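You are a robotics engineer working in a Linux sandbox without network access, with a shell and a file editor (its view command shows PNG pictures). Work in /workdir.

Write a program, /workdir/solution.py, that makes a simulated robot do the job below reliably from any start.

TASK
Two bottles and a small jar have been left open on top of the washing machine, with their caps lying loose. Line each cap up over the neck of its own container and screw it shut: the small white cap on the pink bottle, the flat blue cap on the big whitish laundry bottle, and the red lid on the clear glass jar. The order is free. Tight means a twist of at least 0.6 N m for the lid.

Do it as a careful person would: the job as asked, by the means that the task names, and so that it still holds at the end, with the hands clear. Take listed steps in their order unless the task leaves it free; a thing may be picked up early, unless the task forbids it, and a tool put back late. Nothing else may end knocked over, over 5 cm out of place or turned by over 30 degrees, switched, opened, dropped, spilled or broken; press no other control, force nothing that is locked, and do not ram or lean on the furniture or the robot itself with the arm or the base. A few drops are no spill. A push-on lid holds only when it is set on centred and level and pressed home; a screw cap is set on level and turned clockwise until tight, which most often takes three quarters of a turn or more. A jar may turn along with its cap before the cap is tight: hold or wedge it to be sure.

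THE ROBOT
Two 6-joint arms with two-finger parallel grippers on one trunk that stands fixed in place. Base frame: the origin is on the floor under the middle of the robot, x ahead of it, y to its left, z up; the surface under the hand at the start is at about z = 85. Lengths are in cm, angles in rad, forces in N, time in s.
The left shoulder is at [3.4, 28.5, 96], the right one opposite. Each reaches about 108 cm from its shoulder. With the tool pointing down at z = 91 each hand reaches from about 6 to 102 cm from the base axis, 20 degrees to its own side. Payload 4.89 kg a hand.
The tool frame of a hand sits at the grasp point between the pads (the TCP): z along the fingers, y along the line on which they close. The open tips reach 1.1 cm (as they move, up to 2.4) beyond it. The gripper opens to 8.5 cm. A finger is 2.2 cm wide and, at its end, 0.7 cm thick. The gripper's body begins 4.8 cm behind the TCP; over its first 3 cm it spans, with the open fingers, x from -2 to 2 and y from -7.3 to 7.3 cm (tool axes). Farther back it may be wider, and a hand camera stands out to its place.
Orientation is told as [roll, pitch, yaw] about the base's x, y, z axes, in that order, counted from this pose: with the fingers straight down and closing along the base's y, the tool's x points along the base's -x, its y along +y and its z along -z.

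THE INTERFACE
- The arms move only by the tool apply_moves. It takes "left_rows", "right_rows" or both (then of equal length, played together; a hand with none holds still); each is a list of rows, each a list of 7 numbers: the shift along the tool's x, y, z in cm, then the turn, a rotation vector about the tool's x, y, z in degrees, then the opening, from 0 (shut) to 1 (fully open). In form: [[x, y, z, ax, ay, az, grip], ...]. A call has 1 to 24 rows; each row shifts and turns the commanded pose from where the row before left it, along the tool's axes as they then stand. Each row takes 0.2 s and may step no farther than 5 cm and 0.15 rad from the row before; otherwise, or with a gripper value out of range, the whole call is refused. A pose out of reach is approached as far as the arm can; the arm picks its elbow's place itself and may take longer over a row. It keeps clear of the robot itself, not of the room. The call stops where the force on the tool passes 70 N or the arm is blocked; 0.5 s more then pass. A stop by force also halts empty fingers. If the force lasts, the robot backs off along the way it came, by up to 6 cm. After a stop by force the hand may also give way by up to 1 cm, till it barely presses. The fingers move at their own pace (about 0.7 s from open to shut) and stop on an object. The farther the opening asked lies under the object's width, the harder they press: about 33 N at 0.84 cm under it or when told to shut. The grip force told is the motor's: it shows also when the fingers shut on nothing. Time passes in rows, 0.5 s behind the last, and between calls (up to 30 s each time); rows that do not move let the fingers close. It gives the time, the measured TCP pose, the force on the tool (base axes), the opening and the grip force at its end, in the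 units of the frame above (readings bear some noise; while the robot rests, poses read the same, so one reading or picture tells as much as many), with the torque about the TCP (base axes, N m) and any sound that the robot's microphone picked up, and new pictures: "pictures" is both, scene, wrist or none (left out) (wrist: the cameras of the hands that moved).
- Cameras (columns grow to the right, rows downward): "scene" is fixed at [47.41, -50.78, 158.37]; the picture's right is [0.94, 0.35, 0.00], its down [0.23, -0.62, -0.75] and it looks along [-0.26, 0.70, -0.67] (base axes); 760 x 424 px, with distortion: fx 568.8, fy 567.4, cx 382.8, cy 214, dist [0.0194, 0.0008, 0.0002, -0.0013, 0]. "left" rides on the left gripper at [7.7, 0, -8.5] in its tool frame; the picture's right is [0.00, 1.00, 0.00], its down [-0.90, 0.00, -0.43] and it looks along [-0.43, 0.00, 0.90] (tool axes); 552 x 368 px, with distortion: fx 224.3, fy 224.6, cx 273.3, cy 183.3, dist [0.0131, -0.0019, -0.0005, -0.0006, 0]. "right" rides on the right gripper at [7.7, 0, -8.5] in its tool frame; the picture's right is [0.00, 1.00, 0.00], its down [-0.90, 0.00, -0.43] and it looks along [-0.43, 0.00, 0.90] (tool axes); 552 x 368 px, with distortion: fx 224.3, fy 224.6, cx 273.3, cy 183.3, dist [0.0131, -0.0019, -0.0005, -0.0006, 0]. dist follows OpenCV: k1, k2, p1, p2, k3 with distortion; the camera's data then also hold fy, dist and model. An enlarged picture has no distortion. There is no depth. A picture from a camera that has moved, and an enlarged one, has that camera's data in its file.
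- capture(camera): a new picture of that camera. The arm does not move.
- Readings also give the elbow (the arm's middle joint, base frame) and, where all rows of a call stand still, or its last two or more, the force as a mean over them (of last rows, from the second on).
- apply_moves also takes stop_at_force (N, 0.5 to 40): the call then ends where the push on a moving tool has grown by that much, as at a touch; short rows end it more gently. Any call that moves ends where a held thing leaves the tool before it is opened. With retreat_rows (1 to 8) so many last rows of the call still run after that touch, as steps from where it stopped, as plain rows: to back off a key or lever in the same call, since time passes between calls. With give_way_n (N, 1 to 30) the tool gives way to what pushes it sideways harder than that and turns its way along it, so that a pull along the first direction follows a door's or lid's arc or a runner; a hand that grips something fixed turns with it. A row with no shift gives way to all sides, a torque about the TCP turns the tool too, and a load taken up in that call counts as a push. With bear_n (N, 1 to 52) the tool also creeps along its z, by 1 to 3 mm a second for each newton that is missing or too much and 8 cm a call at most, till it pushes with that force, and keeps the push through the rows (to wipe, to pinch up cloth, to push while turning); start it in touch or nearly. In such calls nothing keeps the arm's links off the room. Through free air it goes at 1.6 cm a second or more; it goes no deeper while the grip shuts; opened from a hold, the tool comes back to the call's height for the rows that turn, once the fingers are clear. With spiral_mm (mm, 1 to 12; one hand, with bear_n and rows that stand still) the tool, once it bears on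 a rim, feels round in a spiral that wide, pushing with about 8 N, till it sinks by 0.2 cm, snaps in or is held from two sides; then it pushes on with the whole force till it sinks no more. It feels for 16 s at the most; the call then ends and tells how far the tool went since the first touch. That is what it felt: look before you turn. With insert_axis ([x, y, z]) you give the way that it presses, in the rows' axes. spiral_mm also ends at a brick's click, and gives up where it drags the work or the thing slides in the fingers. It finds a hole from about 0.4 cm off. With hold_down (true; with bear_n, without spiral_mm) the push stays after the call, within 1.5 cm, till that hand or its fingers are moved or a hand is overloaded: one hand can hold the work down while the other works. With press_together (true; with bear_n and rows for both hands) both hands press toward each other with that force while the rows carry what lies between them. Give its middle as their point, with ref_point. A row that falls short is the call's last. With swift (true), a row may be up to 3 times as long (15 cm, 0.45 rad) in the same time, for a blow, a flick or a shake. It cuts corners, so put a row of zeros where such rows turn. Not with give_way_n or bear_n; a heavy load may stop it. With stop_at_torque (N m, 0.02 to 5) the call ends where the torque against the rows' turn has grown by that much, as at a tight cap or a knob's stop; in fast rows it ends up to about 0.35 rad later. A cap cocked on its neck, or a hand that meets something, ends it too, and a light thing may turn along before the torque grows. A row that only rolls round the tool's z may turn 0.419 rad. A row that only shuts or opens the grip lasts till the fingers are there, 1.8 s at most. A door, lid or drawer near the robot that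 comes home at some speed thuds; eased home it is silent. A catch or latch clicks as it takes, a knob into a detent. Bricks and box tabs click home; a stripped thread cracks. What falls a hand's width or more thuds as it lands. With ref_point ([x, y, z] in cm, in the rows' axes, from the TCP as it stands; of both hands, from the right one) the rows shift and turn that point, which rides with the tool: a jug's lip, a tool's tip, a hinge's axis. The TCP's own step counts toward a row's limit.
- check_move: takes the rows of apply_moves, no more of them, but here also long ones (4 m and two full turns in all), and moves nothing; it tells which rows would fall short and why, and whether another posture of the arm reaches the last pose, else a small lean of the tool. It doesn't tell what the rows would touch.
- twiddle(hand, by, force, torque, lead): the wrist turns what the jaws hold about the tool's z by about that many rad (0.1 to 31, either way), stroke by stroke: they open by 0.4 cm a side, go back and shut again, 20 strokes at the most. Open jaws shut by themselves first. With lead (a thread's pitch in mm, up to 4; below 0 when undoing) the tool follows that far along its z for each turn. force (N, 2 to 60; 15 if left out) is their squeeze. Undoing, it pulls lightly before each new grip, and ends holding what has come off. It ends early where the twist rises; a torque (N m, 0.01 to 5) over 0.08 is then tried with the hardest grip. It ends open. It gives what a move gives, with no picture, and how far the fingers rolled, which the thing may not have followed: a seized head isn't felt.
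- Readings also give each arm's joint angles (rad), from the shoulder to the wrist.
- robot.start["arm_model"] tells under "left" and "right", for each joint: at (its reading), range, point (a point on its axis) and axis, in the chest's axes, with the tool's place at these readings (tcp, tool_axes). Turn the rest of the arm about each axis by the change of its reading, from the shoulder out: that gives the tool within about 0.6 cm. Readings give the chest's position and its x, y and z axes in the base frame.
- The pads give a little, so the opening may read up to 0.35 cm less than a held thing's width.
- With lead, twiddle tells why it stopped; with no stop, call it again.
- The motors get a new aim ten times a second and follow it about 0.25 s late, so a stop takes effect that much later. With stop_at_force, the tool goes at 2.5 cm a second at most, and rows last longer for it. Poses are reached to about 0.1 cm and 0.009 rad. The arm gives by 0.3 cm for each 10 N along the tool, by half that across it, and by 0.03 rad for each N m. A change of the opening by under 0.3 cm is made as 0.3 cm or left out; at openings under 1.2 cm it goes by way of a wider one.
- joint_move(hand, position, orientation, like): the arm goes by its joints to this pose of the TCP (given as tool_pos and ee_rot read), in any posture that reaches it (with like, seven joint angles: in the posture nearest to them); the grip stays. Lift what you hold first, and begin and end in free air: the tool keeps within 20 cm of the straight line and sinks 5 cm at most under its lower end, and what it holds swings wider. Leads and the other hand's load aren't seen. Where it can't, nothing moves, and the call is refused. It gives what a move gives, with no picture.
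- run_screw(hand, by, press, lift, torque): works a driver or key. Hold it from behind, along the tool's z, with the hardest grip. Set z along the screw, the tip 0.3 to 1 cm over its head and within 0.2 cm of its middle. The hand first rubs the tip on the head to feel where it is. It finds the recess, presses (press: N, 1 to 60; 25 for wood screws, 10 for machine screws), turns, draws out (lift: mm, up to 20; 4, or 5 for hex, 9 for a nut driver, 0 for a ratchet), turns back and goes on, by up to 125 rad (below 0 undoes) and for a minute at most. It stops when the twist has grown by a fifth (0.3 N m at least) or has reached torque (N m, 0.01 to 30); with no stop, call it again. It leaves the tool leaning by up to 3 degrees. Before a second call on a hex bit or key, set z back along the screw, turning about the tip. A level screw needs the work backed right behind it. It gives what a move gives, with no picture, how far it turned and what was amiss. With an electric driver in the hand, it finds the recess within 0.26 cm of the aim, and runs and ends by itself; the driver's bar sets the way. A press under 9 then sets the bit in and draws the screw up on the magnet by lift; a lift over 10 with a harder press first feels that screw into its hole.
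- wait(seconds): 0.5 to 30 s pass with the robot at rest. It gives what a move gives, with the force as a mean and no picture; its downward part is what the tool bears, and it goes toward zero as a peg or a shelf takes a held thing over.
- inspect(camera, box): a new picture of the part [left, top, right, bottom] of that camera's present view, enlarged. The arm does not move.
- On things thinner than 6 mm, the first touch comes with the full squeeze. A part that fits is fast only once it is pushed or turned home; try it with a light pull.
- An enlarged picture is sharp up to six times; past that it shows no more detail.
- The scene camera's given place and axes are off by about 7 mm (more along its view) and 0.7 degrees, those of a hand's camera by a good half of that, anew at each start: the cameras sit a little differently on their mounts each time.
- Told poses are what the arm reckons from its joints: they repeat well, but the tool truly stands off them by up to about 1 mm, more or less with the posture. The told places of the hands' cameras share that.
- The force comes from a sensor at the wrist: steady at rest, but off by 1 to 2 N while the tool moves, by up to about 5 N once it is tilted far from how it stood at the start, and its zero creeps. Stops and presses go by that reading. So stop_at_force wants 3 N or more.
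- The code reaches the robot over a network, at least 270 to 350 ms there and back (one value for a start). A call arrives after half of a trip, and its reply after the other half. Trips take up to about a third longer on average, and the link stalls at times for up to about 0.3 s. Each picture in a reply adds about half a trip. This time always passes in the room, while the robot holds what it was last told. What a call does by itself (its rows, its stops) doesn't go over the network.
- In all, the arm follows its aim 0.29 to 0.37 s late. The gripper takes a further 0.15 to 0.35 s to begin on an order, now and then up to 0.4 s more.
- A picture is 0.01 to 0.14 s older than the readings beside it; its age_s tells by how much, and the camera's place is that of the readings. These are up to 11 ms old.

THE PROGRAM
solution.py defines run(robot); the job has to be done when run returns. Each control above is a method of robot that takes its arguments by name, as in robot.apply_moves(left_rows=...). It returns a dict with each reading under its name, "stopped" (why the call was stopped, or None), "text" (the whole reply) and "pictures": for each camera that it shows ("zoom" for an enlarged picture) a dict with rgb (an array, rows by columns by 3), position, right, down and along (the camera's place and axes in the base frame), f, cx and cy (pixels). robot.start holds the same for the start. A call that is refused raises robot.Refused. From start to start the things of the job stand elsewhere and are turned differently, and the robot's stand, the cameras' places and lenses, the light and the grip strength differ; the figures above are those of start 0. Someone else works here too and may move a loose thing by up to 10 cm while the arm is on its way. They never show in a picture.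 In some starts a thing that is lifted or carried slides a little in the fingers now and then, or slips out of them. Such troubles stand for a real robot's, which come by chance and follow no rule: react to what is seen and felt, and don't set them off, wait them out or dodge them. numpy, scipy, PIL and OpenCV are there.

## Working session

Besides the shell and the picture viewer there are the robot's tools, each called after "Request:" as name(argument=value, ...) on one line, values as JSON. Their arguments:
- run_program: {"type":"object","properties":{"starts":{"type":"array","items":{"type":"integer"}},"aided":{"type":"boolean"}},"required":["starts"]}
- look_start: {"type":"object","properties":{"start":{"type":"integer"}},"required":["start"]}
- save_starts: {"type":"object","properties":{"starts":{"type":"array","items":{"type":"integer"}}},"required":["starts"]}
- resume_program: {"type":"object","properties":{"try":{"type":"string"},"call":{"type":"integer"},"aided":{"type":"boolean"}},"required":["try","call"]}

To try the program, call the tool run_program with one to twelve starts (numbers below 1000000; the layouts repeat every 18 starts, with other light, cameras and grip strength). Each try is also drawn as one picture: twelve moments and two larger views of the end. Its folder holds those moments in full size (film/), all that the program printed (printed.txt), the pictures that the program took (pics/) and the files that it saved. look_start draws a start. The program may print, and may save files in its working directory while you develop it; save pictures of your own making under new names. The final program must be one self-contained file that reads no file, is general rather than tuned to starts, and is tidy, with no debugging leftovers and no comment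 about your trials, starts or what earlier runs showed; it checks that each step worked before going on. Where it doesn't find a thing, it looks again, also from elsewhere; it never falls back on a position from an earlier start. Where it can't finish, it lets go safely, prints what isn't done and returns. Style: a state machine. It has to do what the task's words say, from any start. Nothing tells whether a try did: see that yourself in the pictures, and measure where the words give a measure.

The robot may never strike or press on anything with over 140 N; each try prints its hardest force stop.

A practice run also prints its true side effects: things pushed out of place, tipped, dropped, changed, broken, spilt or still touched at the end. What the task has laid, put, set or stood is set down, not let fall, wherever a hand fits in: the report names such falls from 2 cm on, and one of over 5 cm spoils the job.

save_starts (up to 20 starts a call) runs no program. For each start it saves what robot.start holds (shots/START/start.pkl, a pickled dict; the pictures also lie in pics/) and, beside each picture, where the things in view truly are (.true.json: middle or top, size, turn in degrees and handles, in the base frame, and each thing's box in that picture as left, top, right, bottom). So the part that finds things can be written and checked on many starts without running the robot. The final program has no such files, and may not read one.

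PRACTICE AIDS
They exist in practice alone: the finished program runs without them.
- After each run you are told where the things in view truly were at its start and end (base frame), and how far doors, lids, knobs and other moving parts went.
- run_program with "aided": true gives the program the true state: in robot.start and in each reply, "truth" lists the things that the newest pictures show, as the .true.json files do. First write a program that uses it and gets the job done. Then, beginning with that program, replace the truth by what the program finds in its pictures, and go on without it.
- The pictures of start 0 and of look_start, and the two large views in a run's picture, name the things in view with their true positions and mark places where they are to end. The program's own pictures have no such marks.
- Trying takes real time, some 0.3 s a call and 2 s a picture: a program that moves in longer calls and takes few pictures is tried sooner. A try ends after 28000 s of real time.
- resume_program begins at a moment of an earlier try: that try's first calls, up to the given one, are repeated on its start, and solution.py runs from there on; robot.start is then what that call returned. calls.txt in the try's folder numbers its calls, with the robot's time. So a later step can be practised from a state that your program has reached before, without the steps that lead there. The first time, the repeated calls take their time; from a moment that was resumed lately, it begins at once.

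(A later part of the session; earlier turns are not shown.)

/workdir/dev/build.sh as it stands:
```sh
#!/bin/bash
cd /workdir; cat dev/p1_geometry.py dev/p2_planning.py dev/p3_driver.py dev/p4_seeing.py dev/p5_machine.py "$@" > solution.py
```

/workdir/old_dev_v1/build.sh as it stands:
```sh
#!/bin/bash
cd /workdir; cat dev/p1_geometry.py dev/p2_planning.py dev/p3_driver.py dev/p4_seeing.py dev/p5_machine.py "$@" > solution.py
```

```bash
cd /workdir; dev/build.sh; awk 'length>120' solution.py | wc -l; python3 -m pyflakes solution.py 2>&1 | head; python3 -c "import solution"; cp solution.py dev/final_v2.py; sed -n '/def roomy_spots/,/# ---- turning caps/p' solution.py
```

```text
0
python3.13: No module named pyflakes
    def roomy_spots(self, thing, away_from=None):
        """Spots that a thing can be moved to, the roomy ones near the robot first; if asked, farther from a place."""
        spots, start = self.spots_near(thing, (4.0, 7.0, 10.0, 14.0, 18.0, 23.0, 28.0)), self.places[thing]
        marks = self.elbow_room(thing, spots) - 0.2 * apart(spots, start) - 0.3 * np.abs(spots[:, 0] - 46)
        if away_from is None:
            return spots[np.argsort(-marks)]
        gains = apart(spots, away_from) - apart(start, away_from)
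        order = np.argsort(np.maximum(spots[:, 0] - 56, 0) - marks - 0.5 * np.minimum(gains, 14.0))
        return spots[order][gains[order] > 3.0]

    def put_back(self, thing, home):
        """A plan to move a thing to where it stood, or next to that."""
        spots = home + np.vstack([(0, 0), *(distance * ring(8)[:, :2] for distance in (1.0, 2.0))])
        return self.shift(thing, spots[self.free_way(thing, spots)])

    def make_room(self, job):
        """A plan that clears the way for a job.

        It moves the job's cap or container; else a neighbour to where that helps, at once or with a second
        neighbour moved later; else any neighbour farther off.
        """
        def cap_is_free(planner):
            return any(planner.pick_yaws(job.cap, hand, self.parked[OTHER[hand]], 2.0) for hand in HANDS)

        def own_shift(planner):
            return planner.shift(cramped, planner.roomy_spots(cramped), wanted)

        def helped(planner):
            return wanted(planner) or own_shift(planner)

        cramped, wanted = job.container, lambda planner: planner.capping(job, ())
        if job.cap in self.places and not cap_is_free(self):
            cramped, wanted = job.cap, cap_is_free
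        xy, plan = self.places[cramped], own_shift(self)
        neighbours = sorted((other for other in self.places if other.hold_dips and other != cramped),
                            key=lambda other: apart(self.places[other], xy) - other.height / 2)
        for other, *later in itertools.chain(*(itertools.combinations(neighbours[:3], count) for count in (1, 2))):
            if not plan and helped(self.without(other, *later)):
                plan = self.shift(other, self.roomy_spots(other, away_from=xy)[::2],
                                  lambda planner: helped(planner.without(*later)), most_tries=10)
        for other in neighbours:
            plan = plan or self.shift(other, self.roomy_spots(other, away_from=xy))
        return plan

    # ---- turning caps
```

Request:
run_program(starts=[128,129,133,134], aided=false)

```text
start 128: the program ran to its end; ended at 825 s after 467 calls; force stops 0; side effects: none; picture: runs/033_start128/film.png
truly, at the start (base frame, cm): polish remover bottle middle [61.5, 22.8, 92.4], turned -166.0 degrees; laundry liquid bottle middle [55.5, 0.1, 94.9], turned 180.0 degrees; blend jar middle [61.9, 10.0, 88.0], turned -165.0 degrees; stain soak bottle middle [66.7, -22.8, 139.7], turned -82.0 degrees; wash powder box middle [67.9, -5.6, 140.5], turned -89.0 degrees; wash powder box middle [67.9, 12.9, 140.5], turned -89.0 degrees; stain soak bottle middle [66.9, -32.8, 139.7], turned -85.0 degrees; lid middle [47.3, -10.0, 85.6], turned -90.0 degrees; lid middle [48.3, 3.0, 85.8], turned -90.0 degrees; lid middle [48.3, 18.0, 85.8], turned -90.0 degrees; hand towel middle [61.5, 58.3, 115.2], its own corners [[51.1, 57.0, 103.3], [72.0, 56.3, 104.3], [70.9, 60.2, 103.7], [50.6, 58.9, 104.8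]], 8% lying open; dosing cup middle [70.0, -8.0, 88.0], turned -90.0 degrees; washing machine plug middle [83.8, -12.0, 97.0], turned -90.0 degrees
truly, at the end (base frame, cm): polish remover bottle middle [61.2, 22.8, 92.4], turned -169.0 degrees; laundry liquid bottle middle [55.7, 0.2, 94.9], turned -179.0 degrees; blend jar middle [61.8, 9.9, 88.0], turned -168.0 degrees; wash powder box middle [67.9, 12.9, 140.5], turned -89.0 degrees; stain soak bottle middle [66.9, -32.8, 139.7], turned -85.0 degrees; stain soak bottle middle [66.7, -22.8, 139.7], turned -82.0 degrees; lid middle [61.2, 22.8, 99.3], turned 87.0 degrees; lid middle [55.7, 0.2, 104.3], turned -104.0 degrees; hand towel middle [61.5, 58.3, 115.2], its own corners [[51.1, 57.0, 103.3], [72.0, 56.3, 104.3], [70.9, 60.2, 103.7], [50.6, 58.9, 104.8]], 8% lying open; used towel middle [49.1, -49.1, 85.3], its own corners [[32.2, -34.7, 85.3], [34.6, -64.8, 85.4], [65.0, -63.0, 85.3], [62.5, -32.8, 85.4]], 100% lying open; wash powder box middle [67.9, -5.6, 140.5], turned -89.0 degrees
truly, parts that move: washing machine program dial turns from 0 (shut) to 315 (open) degrees: 0 at the start, 0 to 0 on the way, 0 at the end; washing machine soap drawer slides from 0 (shut) to 200 (open) mm: 0 at the start, 0 to 0 on the way, 0 at the end; tumble dryer water tank slides from 0 (shut) to 200 (open) mm: 0 at the start, 0 to 0 on the way, 0 at the end
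The blue cap is tight, at 1.41 N m.
The white cap is tight, at 0.94 N m.
The red lid is tight, at 0.87 N m.

start 129: the program ran to its end; ended at 727 s after 425 calls; force stops 0; side effects: none; picture: runs/033_start129/film.png
truly, at the start (base frame, cm): polish remover bottle middle [50.1, 18.6, 92.4], turned -158.0 degrees; laundry liquid bottle middle [60.7, 4.7, 94.9], turned 177.0 degrees; blend jar middle [59.1, 16.8, 88.0], turned -71.0 degrees; hand towel middle [61.5, 53.3, 115.2], its own corners [[51.1, 52.0, 103.3], [72.0, 51.3, 104.3], [70.9, 55.2, 103.7], [50.6, 53.9, 104.8]], 8% lying open; wash powder box middle [67.9, 7.9, 140.5], turned -89.0 degrees; lid middle [37.0, -11.2, 85.6], turned -90.0 degrees; lid middle [38.0, 16.8, 85.8], turned -90.0 degrees; lid middle [38.0, 1.8, 85.8], turned -90.0 degrees; dosing cup middle [70.0, -13.0, 88.0], turned -90.0 degrees; washing machine plug middle [83.8, -17.0, 97.0], turned -90.0 degrees; washing machine soap drawer middle [33.7, 25.5, 77.0], slid to 0.0 (shut 0.0, open 20.0)
truly, at the end (base frame, cm): polish remover bottle middle [50.2, 18.5, 92.4], turned -158.0 degrees; laundry liquid bottle middle [60.7, 4.8, 94.9], turned 179.0 degrees; blend jar middle [59.1, 16.7, 88.0], turned -72.0 degrees; fabric rinse bottle middle [67.4, 25.8, 141.2], turned -91.0 degrees; lid middle [50.2, 18.5, 99.3], turned -8.0 degrees; fabric rinse bottle middle [67.3, 36.6, 141.2], turned -91.0 degrees; wash powder box middle [67.9, 7.9, 140.5], turned -89.0 degrees; hand towel middle [61.5, 53.3, 115.2], its own corners [[51.1, 52.0, 103.3], [72.0, 51.3, 104.3], [70.9, 55.2, 103.7], [50.6, 53.9, 104.8]], 8% lying open; lid middle [60.7, 4.8, 104.3], turned -51.0 degrees; lid middle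 [59.1, 16.7, 90.7], turned -3.0 degrees
truly, parts that move: washing machine soap drawer slides from 0 (shut) to 200 (open) mm: 0 at the start, 0 to 0 on the way, 0 at the end; washing machine program dial turns from 0 (shut) to 315 (open) degrees: 0 at the start, 0 to 0 on the way, 0 at the end; washing machine power button slides from 0 (shut) to 2 (open) mm: -0 at the start, -0 to -0 on the way, -0 at the end; washing machine start button slides from 0 (shut) to 2 (open) mm: -0 at the start, -0 to -0 on the way, -0 at the end; tumble dryer water tank slides from 0 (shut) to 200 (open) mm: 0 at the start, 0 to 0 on the way, 0 at the end
The blue cap is tight, at 1.56 N m.
The white cap is tight, at 0.73 N m.
The red lid is tight, at 0.89 N m.

start 133: the program ran to its end; ended at 742 s after 425 calls; force stops 0; side effects: none; picture: runs/033_start133/film.png
truly, at the start (base frame, cm): polish remover bottle middle [47.2, 21.7, 92.4], turned -100.0 degrees; laundry liquid bottle middle [53.1, -1.7, 94.9], turned -73.0 degrees; blend jar middle [63.7, 18.6, 88.0], turned -84.0 degrees; hand towel middle [61.5, 53.3, 115.2], its own corners [[51.1, 52.0, 103.3], [72.0, 51.3, 104.3], [70.9, 55.2, 103.7], [50.6, 53.9, 104.8]], 8% lying open; fabric rinse bottle middle [67.3, 36.6, 141.2], turned -91.0 degrees; fabric rinse bottle middle [67.4, 25.8, 141.2], turned -91.0 degrees; wash powder box middle [67.9, -10.6, 140.5], turned -89.0 degrees; lid middle [37.0, -11.7, 85.6], turned -90.0 degrees; wash powder box middle [67.9, 7.9, 140.5], turned -89.0 degrees; lid middle [38.0, 1.3, 85.8], turned -90.0 degrees; dosing cup middle [70.0, -13.0, 88.0], turned -90.0 degrees; lid middle [38.0, 16.3, 85.8], turned -90.0 degrees; washing machine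 plug middle [83.8, -17.0, 97.0], turned -90.0 degrees
truly, at the end (base frame, cm): polish remover bottle middle [47.1, 22.1, 92.4], turned -98.0 degrees; laundry liquid bottle middle [53.3, -1.2, 94.9], turned -82.0 degrees; blend jar middle [63.9, 18.9, 88.0], turned -83.0 degrees; lid middle [47.1, 22.1, 99.3], turned 42.0 degrees; fabric rinse bottle middle [67.4, 25.8, 141.2], turned -91.0 degrees; fabric rinse bottle middle [67.3, 36.6, 141.2], turned -91.0 degrees; wash powder box middle [67.9, 7.9, 140.5], turned -89.0 degrees; hand towel middle [61.5, 53.3, 115.2], its own corners [[51.1, 52.0, 103.3], [72.0, 51.3, 104.3], [70.9, 55.2, 103.7], [50.6, 53.9, 104.8]], 8% lying open; lid middle [53.3, -1.2, 104.3], turned 4.0 degrees; wash powder box middle [67.9, -10.6, 140.5], turned -89.0 degrees; lid middle [63.9, 18.9, 90.7], turned -3.0 degrees
truly, parts that move: washing machine program dial turns from 0 (shut) to 315 (open) degrees: 0 at the start, 0 to 0 on the way, 0 at the end; washing machine power button slides from 0 (shut) to 2 (open) mm: -0 at the start, -0 to -0 on the way, -0 at the end; washing machine soap drawer slides from 0 (shut) to 200 (open) mm: 0 at the start, 0 to 0 on the way, 0 at the end; washing machine start button slides from 0 (shut) to 2 (open) mm: -0 at the start, -0 to -0 on the way, -0 at the end; tumble dryer water tank slides from 0 (shut) to 200 (open) mm: 0 at the start, 0 to 0 on the way, 0 at the end
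The blue cap is tight, at 1.29 N m.
The white cap is tight, at 0.79 N m.
The red lid is tight, at 0.99 N m.

start 134: the program ran to its end; ended at 737 s after 434 calls; force stops 0; side effects: none; picture: runs/033_start134/film.png
truly, at the start (base frame, cm): polish remover bottle middle [63.3, 7.7, 92.4], turned -76.0 degrees; laundry liquid bottle middle [53.6, -5.5, 94.9], turned 33.0 degrees; blend jar middle [65.0, -1.1, 88.0], turned 75.0 degrees; wash powder box middle [67.9, -10.6, 140.5], turned -89.0 degrees; wash powder box middle [67.9, 7.9, 140.5], turned -89.0 degrees; fabric rinse bottle middle [67.4, 25.8, 141.2], turned -91.0 degrees; lid middle [41.6, -15.0, 85.6], turned -90.0 degrees; lid middle [42.6, 13.0, 85.8], turned -90.0 degrees; fabric rinse bottle middle [67.3, 36.6, 141.2], turned -91.0 degrees; dosing cup middle [70.0, -13.0, 88.0], turned -90.0 degrees; washing machine plug middle [83.8, -17.0, 97.0], turned -90.0 degrees; lid middle [42.6, -2.0, 85.8], turned -90.0 degrees
truly, at the end (base frame, cm): polish remover bottle middle [63.3, 7.8, 92.4], turned -76.0 degrees; laundry liquid bottle middle [53.6, -5.5, 94.9], turned 34.0 degrees; blend jar middle [65.1, -1.1, 88.0], turned 74.0 degrees; fabric rinse bottle middle [67.4, 25.8, 141.2], turned -91.0 degrees; fabric rinse bottle middle [67.3, 36.6, 141.2], turned -91.0 degrees; lid middle [53.6, -5.5, 104.3], turned -53.0 degrees; wash powder box middle [67.9, 7.9, 140.5], turned -89.0 degrees; hand towel middle [61.5, 53.3, 115.2], its own corners [[51.1, 52.0, 103.3], [72.0, 51.3, 104.3], [70.9, 55.2, 103.7], [50.6, 53.9, 104.8]], 8% lying open; lid middle [63.3, 7.8, 99.3], turned 15.0 degrees; wash powder box middle [67.9, -10.6, 140.5], turned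 -89.0 degrees
truly, parts that move: washing machine program dial turns from 0 (shut) to 315 (open) degrees: 0 at the start, 0 to 0 on the way, 0 at the end; washing machine soap drawer slides from 0 (shut) to 200 (open) mm: 0 at the start, 0 to 0 on the way, 0 at the end; tumble dryer water tank slides from 0 (shut) to 200 (open) mm: 0 at the start, 0 to 0 on the way, 0 at the end; tumble dryer program dial turns from 0 (shut) to 315 (open) degrees: 0 at the start, 0 to 0 on the way, 0 at the end
The blue cap is tight, at 1.30 N m.
The white cap is tight, at 0.97 N m.
The red lid is tight, at 0.83 N m.
```

```bash
cd /workdir; cat dev/ends.py; python3 dev/ends.py v/out.png runs/033_*; ls runs/033_start134 runs/033_start134/film
```

```text
from PIL import Image, ImageDraw
import glob,sys
ds=sys.argv[2:]
ims=[Image.open(sorted(glob.glob(d+'/film/*.png'))[-1]).convert('RGB') for d in ds]
w,h=ims[0].size
M=Image.new('RGB',(2*w,(len(ims)+1)//2*h))
for i,im in enumerate(ims):
    ImageDraw.Draw(im).text((4,4),ds[i],fill=(255,255,0)); M.paste(im,((i%2)*w,(i//2)*h))
M.save(sys.argv[1])
runs/033_start134:
calls.txt
film
film.png
pics
printed.txt
solution.py

runs/033_start134/film:
00_0s.png
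01_24s.png
02_64s.png
03_94s.png
04_136s.png
05_177s.png
06_245s.png
07_307s.png
08_422s.png
09_525s.png
10_688s.png
11_737s.png
```

View /workdir/v/out.png

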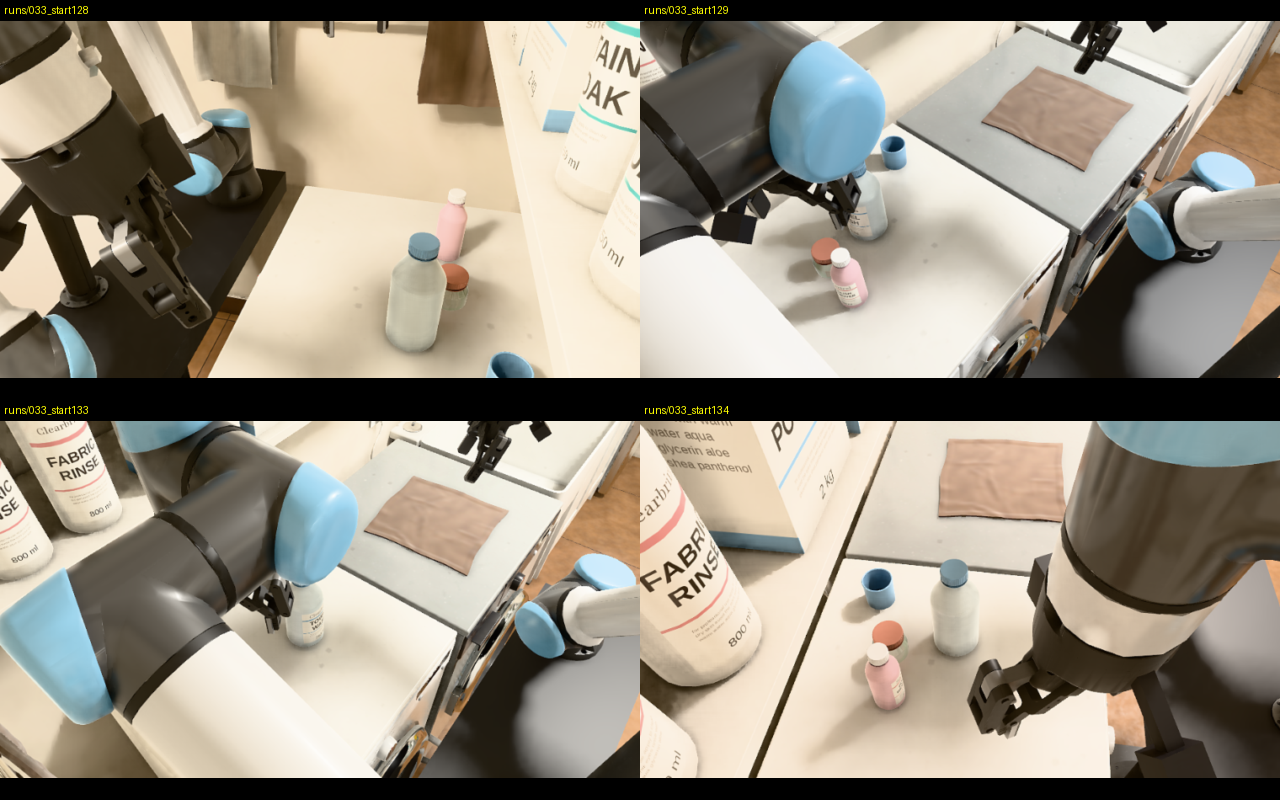

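View /workdir/runs/033_start134/film.png

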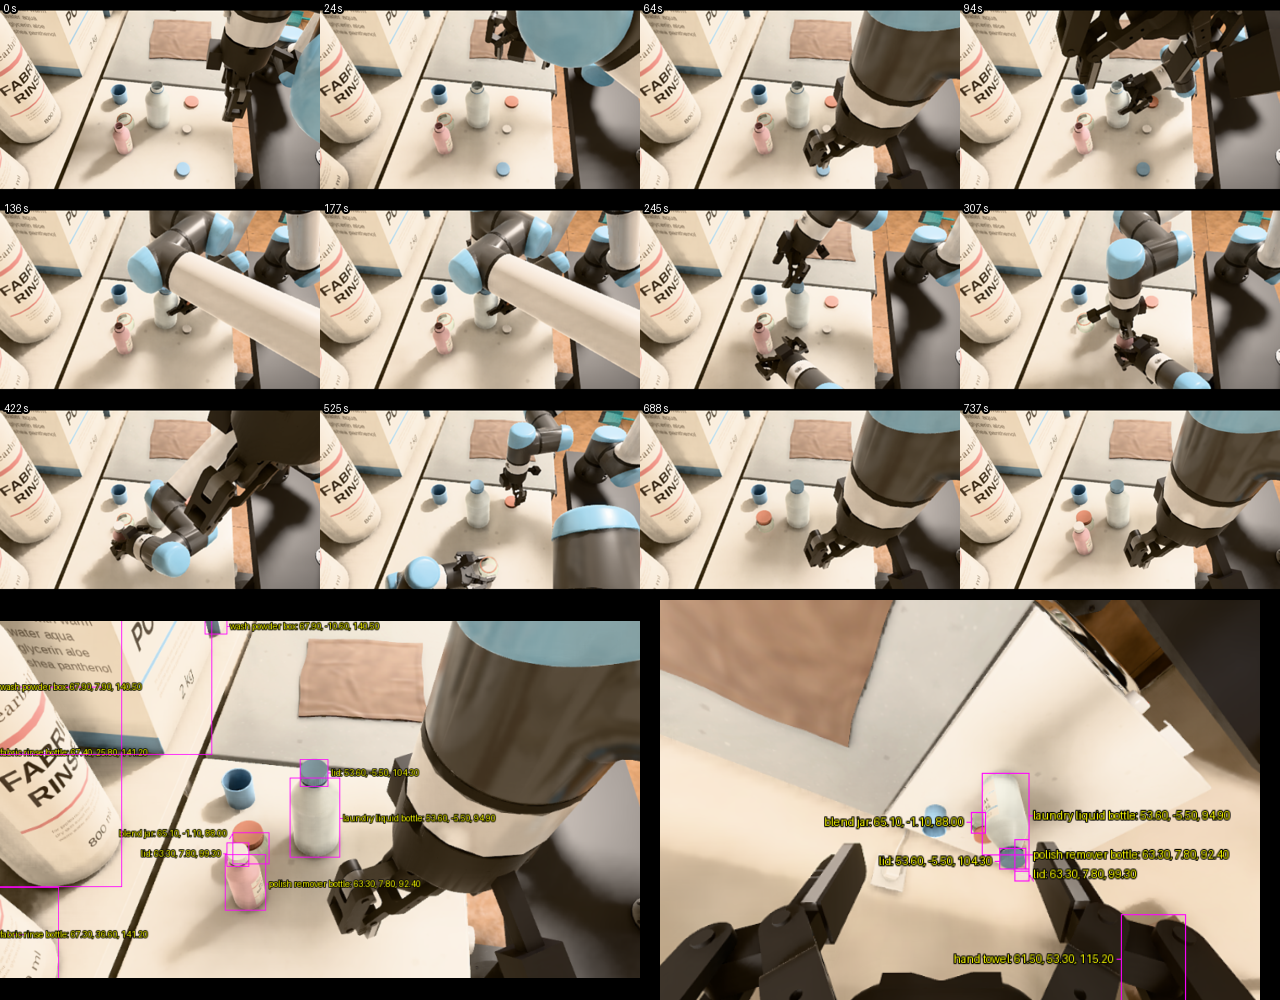

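Request:
run_program(starts=[118,119,120,121,122,123,124], aided=false)

```text
start 118: the program ran to its end; ended at 681 s after 413 calls; force stops 0; side effects: none; picture: runs/034_start118/film.png
truly, at the start (base frame, cm): polish remover bottle middle [64.8, 20.1, 92.4], turned -20.0 degrees; laundry liquid bottle middle [59.2, -10.9, 94.9], turned 30.0 degrees; blend jar middle [61.5, 11.1, 88.0], turned -172.0 degrees; wash powder box middle [67.9, 12.9, 140.5], turned -89.0 degrees; stain soak bottle middle [66.7, -22.8, 139.7], turned -82.0 degrees; wash powder box middle [67.9, -5.6, 140.5], turned -89.0 degrees; stain soak bottle middle [66.9, -32.8, 139.7], turned -85.0 degrees; hand towel middle [61.5, 58.3, 115.2], its own corners [[51.1, 57.0, 103.3], [72.0, 56.3, 104.3], [70.9, 60.2, 103.7], [50.6, 58.9, 104.8]], 8% lying open; lid middle [40.8, -10.0, 85.6], turned -90.0 degrees; lid middle [41.8, 18.0, 85.8], turned -90.0 degrees
truly, at the end (base frame, cm): polish remover bottle middle [64.7, 20.0, 92.4], turned -23.0 degrees; laundry liquid bottle middle [59.1, -10.7, 94.9], turned 30.0 degrees; blend jar middle [61.3, 11.1, 88.0], turned -172.0 degrees; wash powder box middle [67.9, 12.9, 140.5], turned -89.0 degrees; lid middle [59.1, -10.7, 104.3], turned -59.0 degrees; stain soak bottle middle [66.9, -32.8, 139.7], turned -85.0 degrees; stain soak bottle middle [66.7, -22.8, 139.7], turned -82.0 degrees; lid middle [64.7, 20.0, 99.3], turned 1.0 degrees; hand towel middle [61.5, 58.3, 115.2], its own corners [[51.1, 57.0, 103.3], [72.0, 56.3, 104.3], [70.9, 60.2, 103.7], [50.6, 58.9, 104.8]], 8% lying open; used towel middle [49.1, -49.1, 85.3], its own corners [[32.2, -34.7, 85.3], [34.6, -64.8, 85.4], [65.0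, -63.0, 85.3], [62.5, -32.8, 85.4]], 100% lying open; wash powder box middle [67.9, -5.6, 140.5], turned -89.0 degrees
truly, parts that move: washing machine program dial turns from 0 (shut) to 315 (open) degrees: 0 at the start, 0 to 0 on the way, 0 at the end; washing machine soap drawer slides from 0 (shut) to 200 (open) mm: 0 at the start, 0 to 0 on the way, 0 at the end; tumble dryer water tank slides from 0 (shut) to 200 (open) mm: 0 at the start, 0 to 0 on the way, 0 at the end; tumble dryer program dial turns from 0 (shut) to 315 (open) degrees: 0 at the start, 0 to 0 on the way, 0 at the end
The blue cap is tight, at 1.25 N m.
The white cap is tight, at 0.72 N m.
hold: the jar is not where it was
The red lid is tight, at 1.06 N m.

start 119: the program ran to its end; ended at 539 s after 333 calls; force stops 0; side effects: none; picture: runs/034_start119/film.png
truly, at the start (base frame, cm): polish remover bottle middle [45.6, 18.8, 92.4], turned -72.0 degrees; laundry liquid bottle middle [49.5, -13.5, 94.9], turned 124.0 degrees; blend jar middle [60.6, 2.7, 88.0], turned 15.0 degrees; stain soak bottle middle [66.7, -22.8, 139.7], turned -82.0 degrees; wash powder box middle [67.9, -5.6, 140.5], turned -89.0 degrees; fabric rinse bottle middle [67.4, 30.8, 141.2], turned -91.0 degrees; wash powder box middle [67.9, 12.9, 140.5], turned -89.0 degrees; fabric rinse bottle middle [67.3, 41.6, 141.2], turned -91.0 degrees; lid middle [37.0, -14.4, 85.6], turned -90.0 degrees; lid middle [38.0, -1.4, 85.8], turned -90.0 degrees; lid middle [38.0, 13.6, 85.8], turned -90.0 degrees; hand towel middle [61.5, 58.3, 115.2], its own corners [[51.1, 57.0, 103.3], [72.0, 56.3, 104.3], [70.9, 60.2, 103.7], [50.6, 58.9, 104.8]], 8% lying open; dosing cup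 middle [70.0, -8.0, 88.0], turned -90.0 degrees
truly, at the end (base frame, cm): polish remover bottle middle [45.6, 18.8, 92.4], turned -72.0 degrees; laundry liquid bottle middle [49.7, -13.3, 94.9], turned 127.0 degrees; blend jar middle [60.8, 2.8, 88.0], turned 16.0 degrees; lid middle [49.7, -13.3, 104.3], turned 82.0 degrees; lid middle [45.6, 18.8, 99.3], turned 0.0 degrees; fabric rinse bottle middle [67.4, 30.8, 141.2], turned -91.0 degrees; wash powder box middle [67.9, 12.9, 140.5], turned -89.0 degrees; fabric rinse bottle middle [67.3, 41.6, 141.2], turned -91.0 degrees; stain soak bottle middle [66.9, -32.8, 139.7], turned -85.0 degrees; stain soak bottle middle [66.7, -22.8, 139.7], turned -82.0 degrees; stain soak bottle middle [66.5, -43.6, 139.7], turned -79.0 degrees; hand towel middle [61.5, 58.3, 115.2], its own corners [[51.1, 57.0, 103.3], [72.0, 56.3, 104.3], [70.9, 60.2, 103.7], [50.6, 58.9, 104.8]], 8% lying open; used towel middle [49.1, -49.1, 85.3], its own corners [[32.2, -34.7, 85.3], [34.6, -64.8, 85.4], [65.0, -63.0, 85.3], [62.5, -32.8, 85.4]], 100% lying open; wash powder box middle [67.9, -5.6, 140.5], turned -89.0 degrees
truly, parts that move: tumble dryer water tank slides from 0 (shut) to 200 (open) mm: 0 at the start, 0 to 0 on the way, 0 at the end; washing machine program dial turns from 0 (shut) to 315 (open) degrees: 0 at the start, 0 to 0 on the way, 0 at the end; washing machine soap drawer slides from 0 (shut) to 200 (open) mm: 0 at the start, 0 to 0 on the way, 0 at the end; tumble dryer program dial turns from 0 (shut) to 315 (open) degrees: 0 at the start, 0 to 0 on the way, 0 at the end
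The blue cap is tight, at 1.25 N m.
The white cap is tight, at 0.80 N m.
The red lid is tight, at 0.88 N m.

start 120: the program ran to its end; ended at 531 s after 315 calls; force stops 0; side effects: none; picture: runs/034_start120/film.png
truly, at the start (base frame, cm): polish remover bottle middle [47.0, 31.7, 92.4], turned 117.0 degrees; laundry liquid bottle middle [53.1, 4.0, 94.9], turned 179.0 degrees; blend jar middle [57.1, 19.7, 88.0], turned -94.0 degrees; hand towel middle [66.5, 63.3, 115.2], its own corners [[56.1, 62.0, 103.3], [77.0, 61.3, 104.3], [75.9, 65.2, 103.7], [55.6, 63.9, 104.8]], 8% lying open; wash powder box middle [72.9, -0.6, 140.5], turned -89.0 degrees; lid middle [33.9, -5.0, 85.6], turned -90.0 degrees; lid middle [34.9, 8.0, 85.8], turned -90.0 degrees; wash powder box middle [72.9, 17.9, 140.5], turned -89.0 degrees; lid middle [34.9, 23.0, 85.8], turned -90.0 degrees
truly, at the end (base frame, cm): polish remover bottle middle [47.0, 31.6, 92.4], turned 116.0 degrees; laundry liquid bottle middle [53.3, 3.9, 94.9], turned 176.0 degrees; blend jar middle [57.0, 19.6, 88.0], turned -92.0 degrees; lid middle [47.0, 31.6, 99.3], turned -76.0 degrees; lid middle [53.3, 3.9, 104.3], turned -5.0 degrees; wash powder box middle [72.9, 17.9, 140.5], turned -89.0 degrees; lid middle [57.0, 19.6, 90.7], turned 6.0 degrees; used towel middle [54.1, -44.1, 85.3], its own corners [[37.2, -29.7, 85.3], [39.6, -59.8, 85.4], [70.0, -58.0, 85.3], [67.5, -27.8, 85.4]], 100% lying open; wash powder box middle [72.9, -0.6, 140.5], turned -89.0 degrees
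truly, parts that move: washing machine program dial turns from 0 (shut) to 315 (open) degrees: 0 at the start, 0 to 0 on the way, 0 at the end; washing machine soap drawer slides from 0 (shut) to 200 (open) mm: 0 at the start, 0 to 0 on the way, 0 at the end; washing machine door turns from 0 (shut) to 130 (open) degrees: 0 at the start, 0 to 0 on the way, 0 at the end; tumble dryer water tank slides from 0 (shut) to 200 (open) mm: 0 at the start, 0 to 0 on the way, 0 at the end; tumble dryer program dial turns from 0 (shut) to 315 (open) degrees: 0 at the start, 0 to 0 on the way, 0 at the end; washing machine power button slides from 0 (shut) to 2 (open) mm: -0 at the start, -0 to -0 on the way, -0 at the end
The blue cap is tight, at 1.26 N m.
The white cap is tight, at 0.67 N m.
The red lid is tight, at 0.96 N m.

start 121: the program ran to its end; ended at 544 s after 323 calls; force stops 0; side effects: none; picture: runs/034_start121/film.png
truly, at the start (base frame, cm): polish remover bottle middle [47.6, 15.9, 92.4], turned -170.0 degrees; laundry liquid bottle middle [52.9, -13.1, 94.9], turned 96.0 degrees; blend jar middle [62.1, 7.4, 88.0], turned 53.0 degrees; wash powder box middle [67.9, 12.9, 140.5], turned -89.0 degrees; stain soak bottle middle [66.7, -22.8, 139.7], turned -82.0 degrees; wash powder box middle [67.9, -5.6, 140.5], turned -89.0 degrees; lid middle [38.0, 13.2, 85.8], turned -90.0 degrees; lid middle [37.0, -14.8, 85.6], turned -90.0 degrees; lid middle [38.0, -1.8, 85.8], turned -90.0 degrees
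truly, at the end (base frame, cm): polish remover bottle middle [47.6, 15.9, 92.4], turned -169.0 degrees; laundry liquid bottle middle [52.8, -13.2, 94.9], turned 97.0 degrees; blend jar middle [62.1, 7.6, 88.0], turned 52.0 degrees; lid middle [52.8, -13.2, 104.3], turned -60.0 degrees; lid middle [47.6, 15.9, 99.3], turned 0.0 degrees; stain soak bottle middle [66.7, -22.8, 139.7], turned -82.0 degrees; hand towel middle [61.5, 58.3, 115.2], its own corners [[51.1, 57.0, 103.3], [72.0, 56.3, 104.3], [70.9, 60.2, 103.7], [50.6, 58.9, 104.8]], 8% lying open; used towel middle [49.1, -49.1, 85.3], its own corners [[32.2, -34.7, 85.3], [34.6, -64.8, 85.4], [65.0, -63.0, 85.3], [62.5, -32.8, 85.4]], 100% lying open; wash powder box middle [67.9, -5.6, 140.5], turned -89.0 degrees
truly, parts that move: washing machine power button slides from 0 (shut) to 2 (open) mm: -0 at the start, -0 to -0 on the way, -0 at the end; washing machine program dial turns from 0 (shut) to 315 (open) degrees: 0 at the start, 0 to 0 on the way, 0 at the end; washing machine soap drawer slides from 0 (shut) to 200 (open) mm: 0 at the start, 0 to 0 on the way, 0 at the end; tumble dryer water tank slides from 0 (shut) to 200 (open) mm: 0 at the start, 0 to 0 on the way, 0 at the end; tumble dryer program dial turns from 0 (shut) to 315 (open) degrees: 0 at the start, 0 to 0 on the way, 0 at the end
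The blue cap is tight, at 1.27 N m.
The white cap is tight, at 0.80 N m.
The red lid is tight, at 1.13 N m.

start 122: the program ran to its end; ended at 684 s after 424 calls; force stops 0; side effects: none; picture: runs/034_start122/film.png
truly, at the start (base frame, cm): polish remover bottle middle [54.4, 31.5, 92.4], turned 40.0 degrees; laundry liquid bottle middle [59.5, -3.5, 94.9], turned 148.0 degrees; blend jar middle [55.7, 20.8, 88.0], turned -33.0 degrees; fabric rinse bottle middle [67.4, 35.8, 141.2], turned -91.0 degrees; hand towel middle [61.5, 63.3, 115.2], its own corners [[51.1, 62.0, 103.3], [72.0, 61.3, 104.3], [70.9, 65.2, 103.7], [50.6, 63.9, 104.8]], 8% lying open; wash powder box middle [67.9, -0.6, 140.5], turned -89.0 degrees; lid middle [46.8, -5.0, 85.6], turned -90.0 degrees; wash powder box middle [67.9, 17.9, 140.5], turned -89.0 degrees; stain soak bottle middle [66.7, -17.8, 139.7], turned -82.0 degrees; lid middle [47.8, 23.0, 85.8], turned -90.0 degrees; lid middle [47.8, 8.0, 85.8], turned -90.0 degrees; stain soak bottle middle [66.9, -27.8, 139.7], turned -85.0 degrees
truly, at the end (base frame, cm): polish remover bottle middle [53.8, 31.0, 92.4], turned 25.0 degrees; laundry liquid bottle middle [59.5, -3.3, 94.9], turned 147.0 degrees; blend jar middle [55.8, 20.7, 88.0], turned -31.0 degrees; fabric rinse bottle middle [67.4, 35.8, 141.2], turned -91.0 degrees; wash powder box middle [67.9, 17.9, 140.5], turned -89.0 degrees; lid middle [53.8, 31.0, 99.3], turned -11.0 degrees; stain soak bottle middle [66.9, -27.8, 139.7], turned -85.0 degrees; stain soak bottle middle [66.7, -17.8, 139.7], turned -82.0 degrees; lid middle [59.5, -3.3, 104.3], turned -102.0 degrees; lid middle [55.8, 20.7, 90.7], turned 1.0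 degrees; wash powder box middle [67.9, -0.6, 140.5], turned -89.0 degrees; used towel middle [49.1, -44.1, 85.3], its own corners [[32.2, -29.7, 85.3], [34.6, -59.8, 85.4], [65.0, -58.0, 85.3], [62.5, -27.8, 85.4]], 100% lying open; hand towel middle [61.5, 63.3, 115.2], its own corners [[51.1, 62.0, 103.3], [72.0, 61.3, 104.3], [70.9, 65.2, 103.7], [50.6, 63.9, 104.8]], 8% lying open
truly, parts that move: washing machine program dial turns from 0 (shut) to 315 (open) degrees: 0 at the start, 0 to 0 on the way, 0 at the end; washing machine soap drawer slides from 0 (shut) to 200 (open) mm: 0 at the start, 0 to 0 on the way, 0 at the end
The blue cap is tight, at 1.30 N m.
The white cap is tight, at 0.67 N m.
The red lid is tight, at 1.19 N m.

start 123: the program ran to its end; ended at 509 s after 298 calls; force stops 0; side effects: none; picture: runs/034_start123/film.png
truly, at the start (base frame, cm): polish remover bottle middle [42.9, 29.7, 92.4], turned 135.0 degrees; laundry liquid bottle middle [52.1, -8.7, 94.9], turned 24.0 degrees; blend jar middle [46.6, 7.6, 88.0], turned -11.0 degrees; wash powder box middle [67.9, 17.9, 140.5], turned -89.0 degrees; wash powder box middle [67.9, -0.6, 140.5], turned -89.0 degrees; hand towel middle [61.5, 63.3, 115.2], its own corners [[51.1, 62.0, 103.3], [72.0, 61.3, 104.3], [70.9, 65.2, 103.7], [50.6, 63.9, 104.8]], 8% lying open; lid middle [37.0, -10.1, 85.6], turned -90.0 degrees; lid middle [38.0, 2.9, 85.8], turned -90.0 degrees; lid middle [38.0, 17.9, 85.8], turned -90.0 degrees
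truly, at the end (base frame, cm): polish remover bottle middle [43.0, 29.9, 92.4], turned 134.0 degrees; laundry liquid bottle middle [52.1, -8.7, 94.9], turned 24.0 degrees; blend jar middle [46.6, 7.5, 88.0], turned -15.0 degrees; lid middle [43.0, 29.9, 99.3], turned -9.0 degrees; wash powder box middle [67.9, 17.9, 140.5], turned -89.0 degrees; lid middle [52.1, -8.7, 104.3], turned 60.0 degrees; stain soak bottle middle [66.7, -17.8, 139.7], turned -82.0 degrees; wash powder box middle [67.9, -0.6, 140.5], turned -89.0 degrees; used towel middle [49.1, -44.1, 85.3], its own corners [[32.2, -29.7, 85.3], [34.6, -59.8, 85.4], [65.0, -58.0, 85.3], [62.5, -27.8, 85.4]], 100% lying open; lid middle [46.6, 7.5, 90.7], turned -3.0 degrees; hand towel middle [61.5, 63.3, 115.2], its own corners [[51.1, 62.0, 103.3], [72.0, 61.3, 104.3], [70.9, 65.2, 103.7], [50.6, 63.9, 104.8]], 8% lying open
truly, parts that move: washing machine power button slides from 0 (shut) to 2 (open) mm: -0 at the start, -0 to -0 on the way, -0 at the end; washing machine program dial turns from 0 (shut) to 315 (open) degrees: 0 at the start, 0 to 0 on the way, 0 at the end; washing machine soap drawer slides from 0 (shut) to 200 (open) mm: 0 at the start, 0 to 0 on the way, 0 at the end; tumble dryer water tank slides from 0 (shut) to 200 (open) mm: 0 at the start, 0 to 0 on the way, 0 at the end; washing machine drum turns from 0 (shut) to 120 (open) degrees: 0 at the start, 0 to 0 on the way, 0 at the end; tumble dryer program dial turns from 0 (shut) to 315 (open) degrees: 0 at the start, 0 to 0 on the way, 0 at the end
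The blue cap is tight, at 1.29 N m.
The white cap is tight, at 0.67 N m.
The red lid is tight, at 0.99 N m.

start 124: the program ran to its end; ended at 713 s after 419 calls; force stops 0; side effects: none; picture: runs/034_start124/film.png
truly, at the start (base frame, cm): polish remover bottle middle [63.3, 22.5, 92.4], turned -56.0 degrees; laundry liquid bottle middle [56.4, -11.7, 94.9], turned 58.0 degrees; blend jar middle [61.7, 10.5, 88.0], turned -156.0 degrees; wash powder box middle [67.9, 12.9, 140.5], turned -89.0 degrees; stain soak bottle middle [66.7, -22.8, 139.7], turned -82.0 degrees; wash powder box middle [67.9, -5.6, 140.5], turned -89.0 degrees; hand towel middle [61.5, 58.3, 115.2], its own corners [[51.1, 57.0, 103.3], [72.0, 56.3, 104.3], [70.9, 60.2, 103.7], [50.6, 58.9, 104.8]], 8% lying open; stain soak bottle middle [66.9, -32.8, 139.7], turned -85.0 degrees; lid middle [45.0, 18.0, 85.8], turned -90.0 degrees; lid middle [44.0, -10.0, 85.6], turned -90.0 degrees; lid middle [45.0, 3.0, 85.8], turned -90.0 degrees
truly, at the end (base frame, cm): polish remover bottle middle [63.4, 22.4, 92.4], turned -59.0 degrees; laundry liquid bottle middle [56.4, -11.6, 94.9], turned 58.0 degrees; blend jar middle [61.7, 10.4, 88.0], turned -158.0 degrees; lid middle [56.4, -11.6, 104.3], turned -60.0 degrees; wash powder box middle [67.9, 12.9, 140.5], turned -89.0 degrees; stain soak bottle middle [66.9, -32.8, 139.7], turned -85.0 degrees; stain soak bottle middle [66.7, -22.8, 139.7], turned -82.0 degrees; lid middle [63.4, 22.4, 99.3], turned -2.0 degrees; hand towel middle [61.5, 58.3, 115.2], its own corners [[51.1, 57.0, 103.3], [72.0, 56.3, 104.3], [70.9, 60.2, 103.7], [50.6, 58.9, 104.8]], 8% lying open; used towel middle [49.1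, -49.1, 85.3], its own corners [[32.2, -34.7, 85.3], [34.6, -64.8, 85.4], [65.0, -63.0, 85.3], [62.5, -32.8, 85.4]], 100% lying open; wash powder box middle [67.9, -5.6, 140.5], turned -89.0 degrees
truly, parts that move: washing machine program dial turns from 0 (shut) to 315 (open) degrees: 0 at the start, 0 to 0 on the way, 0 at the end; washing machine soap drawer slides from 0 (shut) to 200 (open) mm: 0 at the start, 0 to 0 on the way, 0 at the end; tumble dryer water tank slides from 0 (shut) to 200 (open) mm: 0 at the start, 0 to 0 on the way, 0 at the end
The blue cap is tight, at 1.24 N m.
The white cap is tight, at 0.92 N m.
hold: the jar is not where it was
hold: the jar is not where it was
hold: the jar is not where it was
The red lid is tight, at 1.03 N m.
```

```bash
cd /workdir; cmp solution.py dev/final_v2.py && echo same; python3 dev/ends.py v/out.png runs/034_*; ls runs/034_start124/pics | wc -l; grep -n "" runs/034_start124/calls.txt | sed -n '225,345p' | cut -c1-110 | awk '{printf "%s\n",$0}' | grep -v apply_moves | head -90
```

```text
same
304
238:238 415.3 s capture
239:239 415.8 s inspect
240:240 416.4 s inspect
241:241 417.1 s inspect
242:242 417.7 s inspect
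243:243 418.3 s inspect
244:244 418.9 s inspect
245:245 419.6 s inspect
246:246 420.2 s capture
247:247 420.8 s inspect
248:248 421.4 s inspect
249:249 422.0 s inspect
251:251 428.3 s inspect
255:255 436.1 s capture
256:256 436.6 s inspect
257:257 437.2 s inspect
258:258 437.9 s inspect
259:259 438.5 s inspect
260:260 439.1 s inspect
261:261 439.7 s inspect
262:262 440.3 s inspect
263:263 440.9 s capture
264:264 441.4 s inspect
265:265 442.0 s inspect
266:266 442.6 s inspect
268:268 448.9 s inspect
272:272 456.8 s capture
273:273 457.3 s inspect
274:274 457.9 s inspect
275:275 458.5 s inspect
276:276 459.1 s inspect
277:277 459.7 s inspect
278:278 460.4 s inspect
279:279 460.9 s inspect
280:280 461.5 s capture
281:281 462.1 s inspect
282:282 462.7 s inspect
284:284 469.1 s inspect
288:288 476.9 s capture
289:289 477.5 s inspect
290:290 478.1 s inspect
291:291 478.7 s inspect
292:292 479.4 s inspect
293:293 479.9 s inspect
294:294 480.6 s inspect
295:295 481.2 s inspect
296:296 481.8 s capture
297:297 482.3 s inspect
298:298 482.9 s inspect
299:299 483.5 s inspect
301:301 489.9 s inspect
311:311 515.5 s capture
312:312 516.1 s inspect
313:313 516.7 s inspect
314:314 517.3 s inspect
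315:315 517.9 s inspect
316:316 518.5 s inspect
317:317 519.1 s inspect
318:318 519.7 s capture
319:319 520.2 s inspect
322:322 529.5 s inspect
329:329 545.1 s inspect
335:335 556.2 s inspect
```

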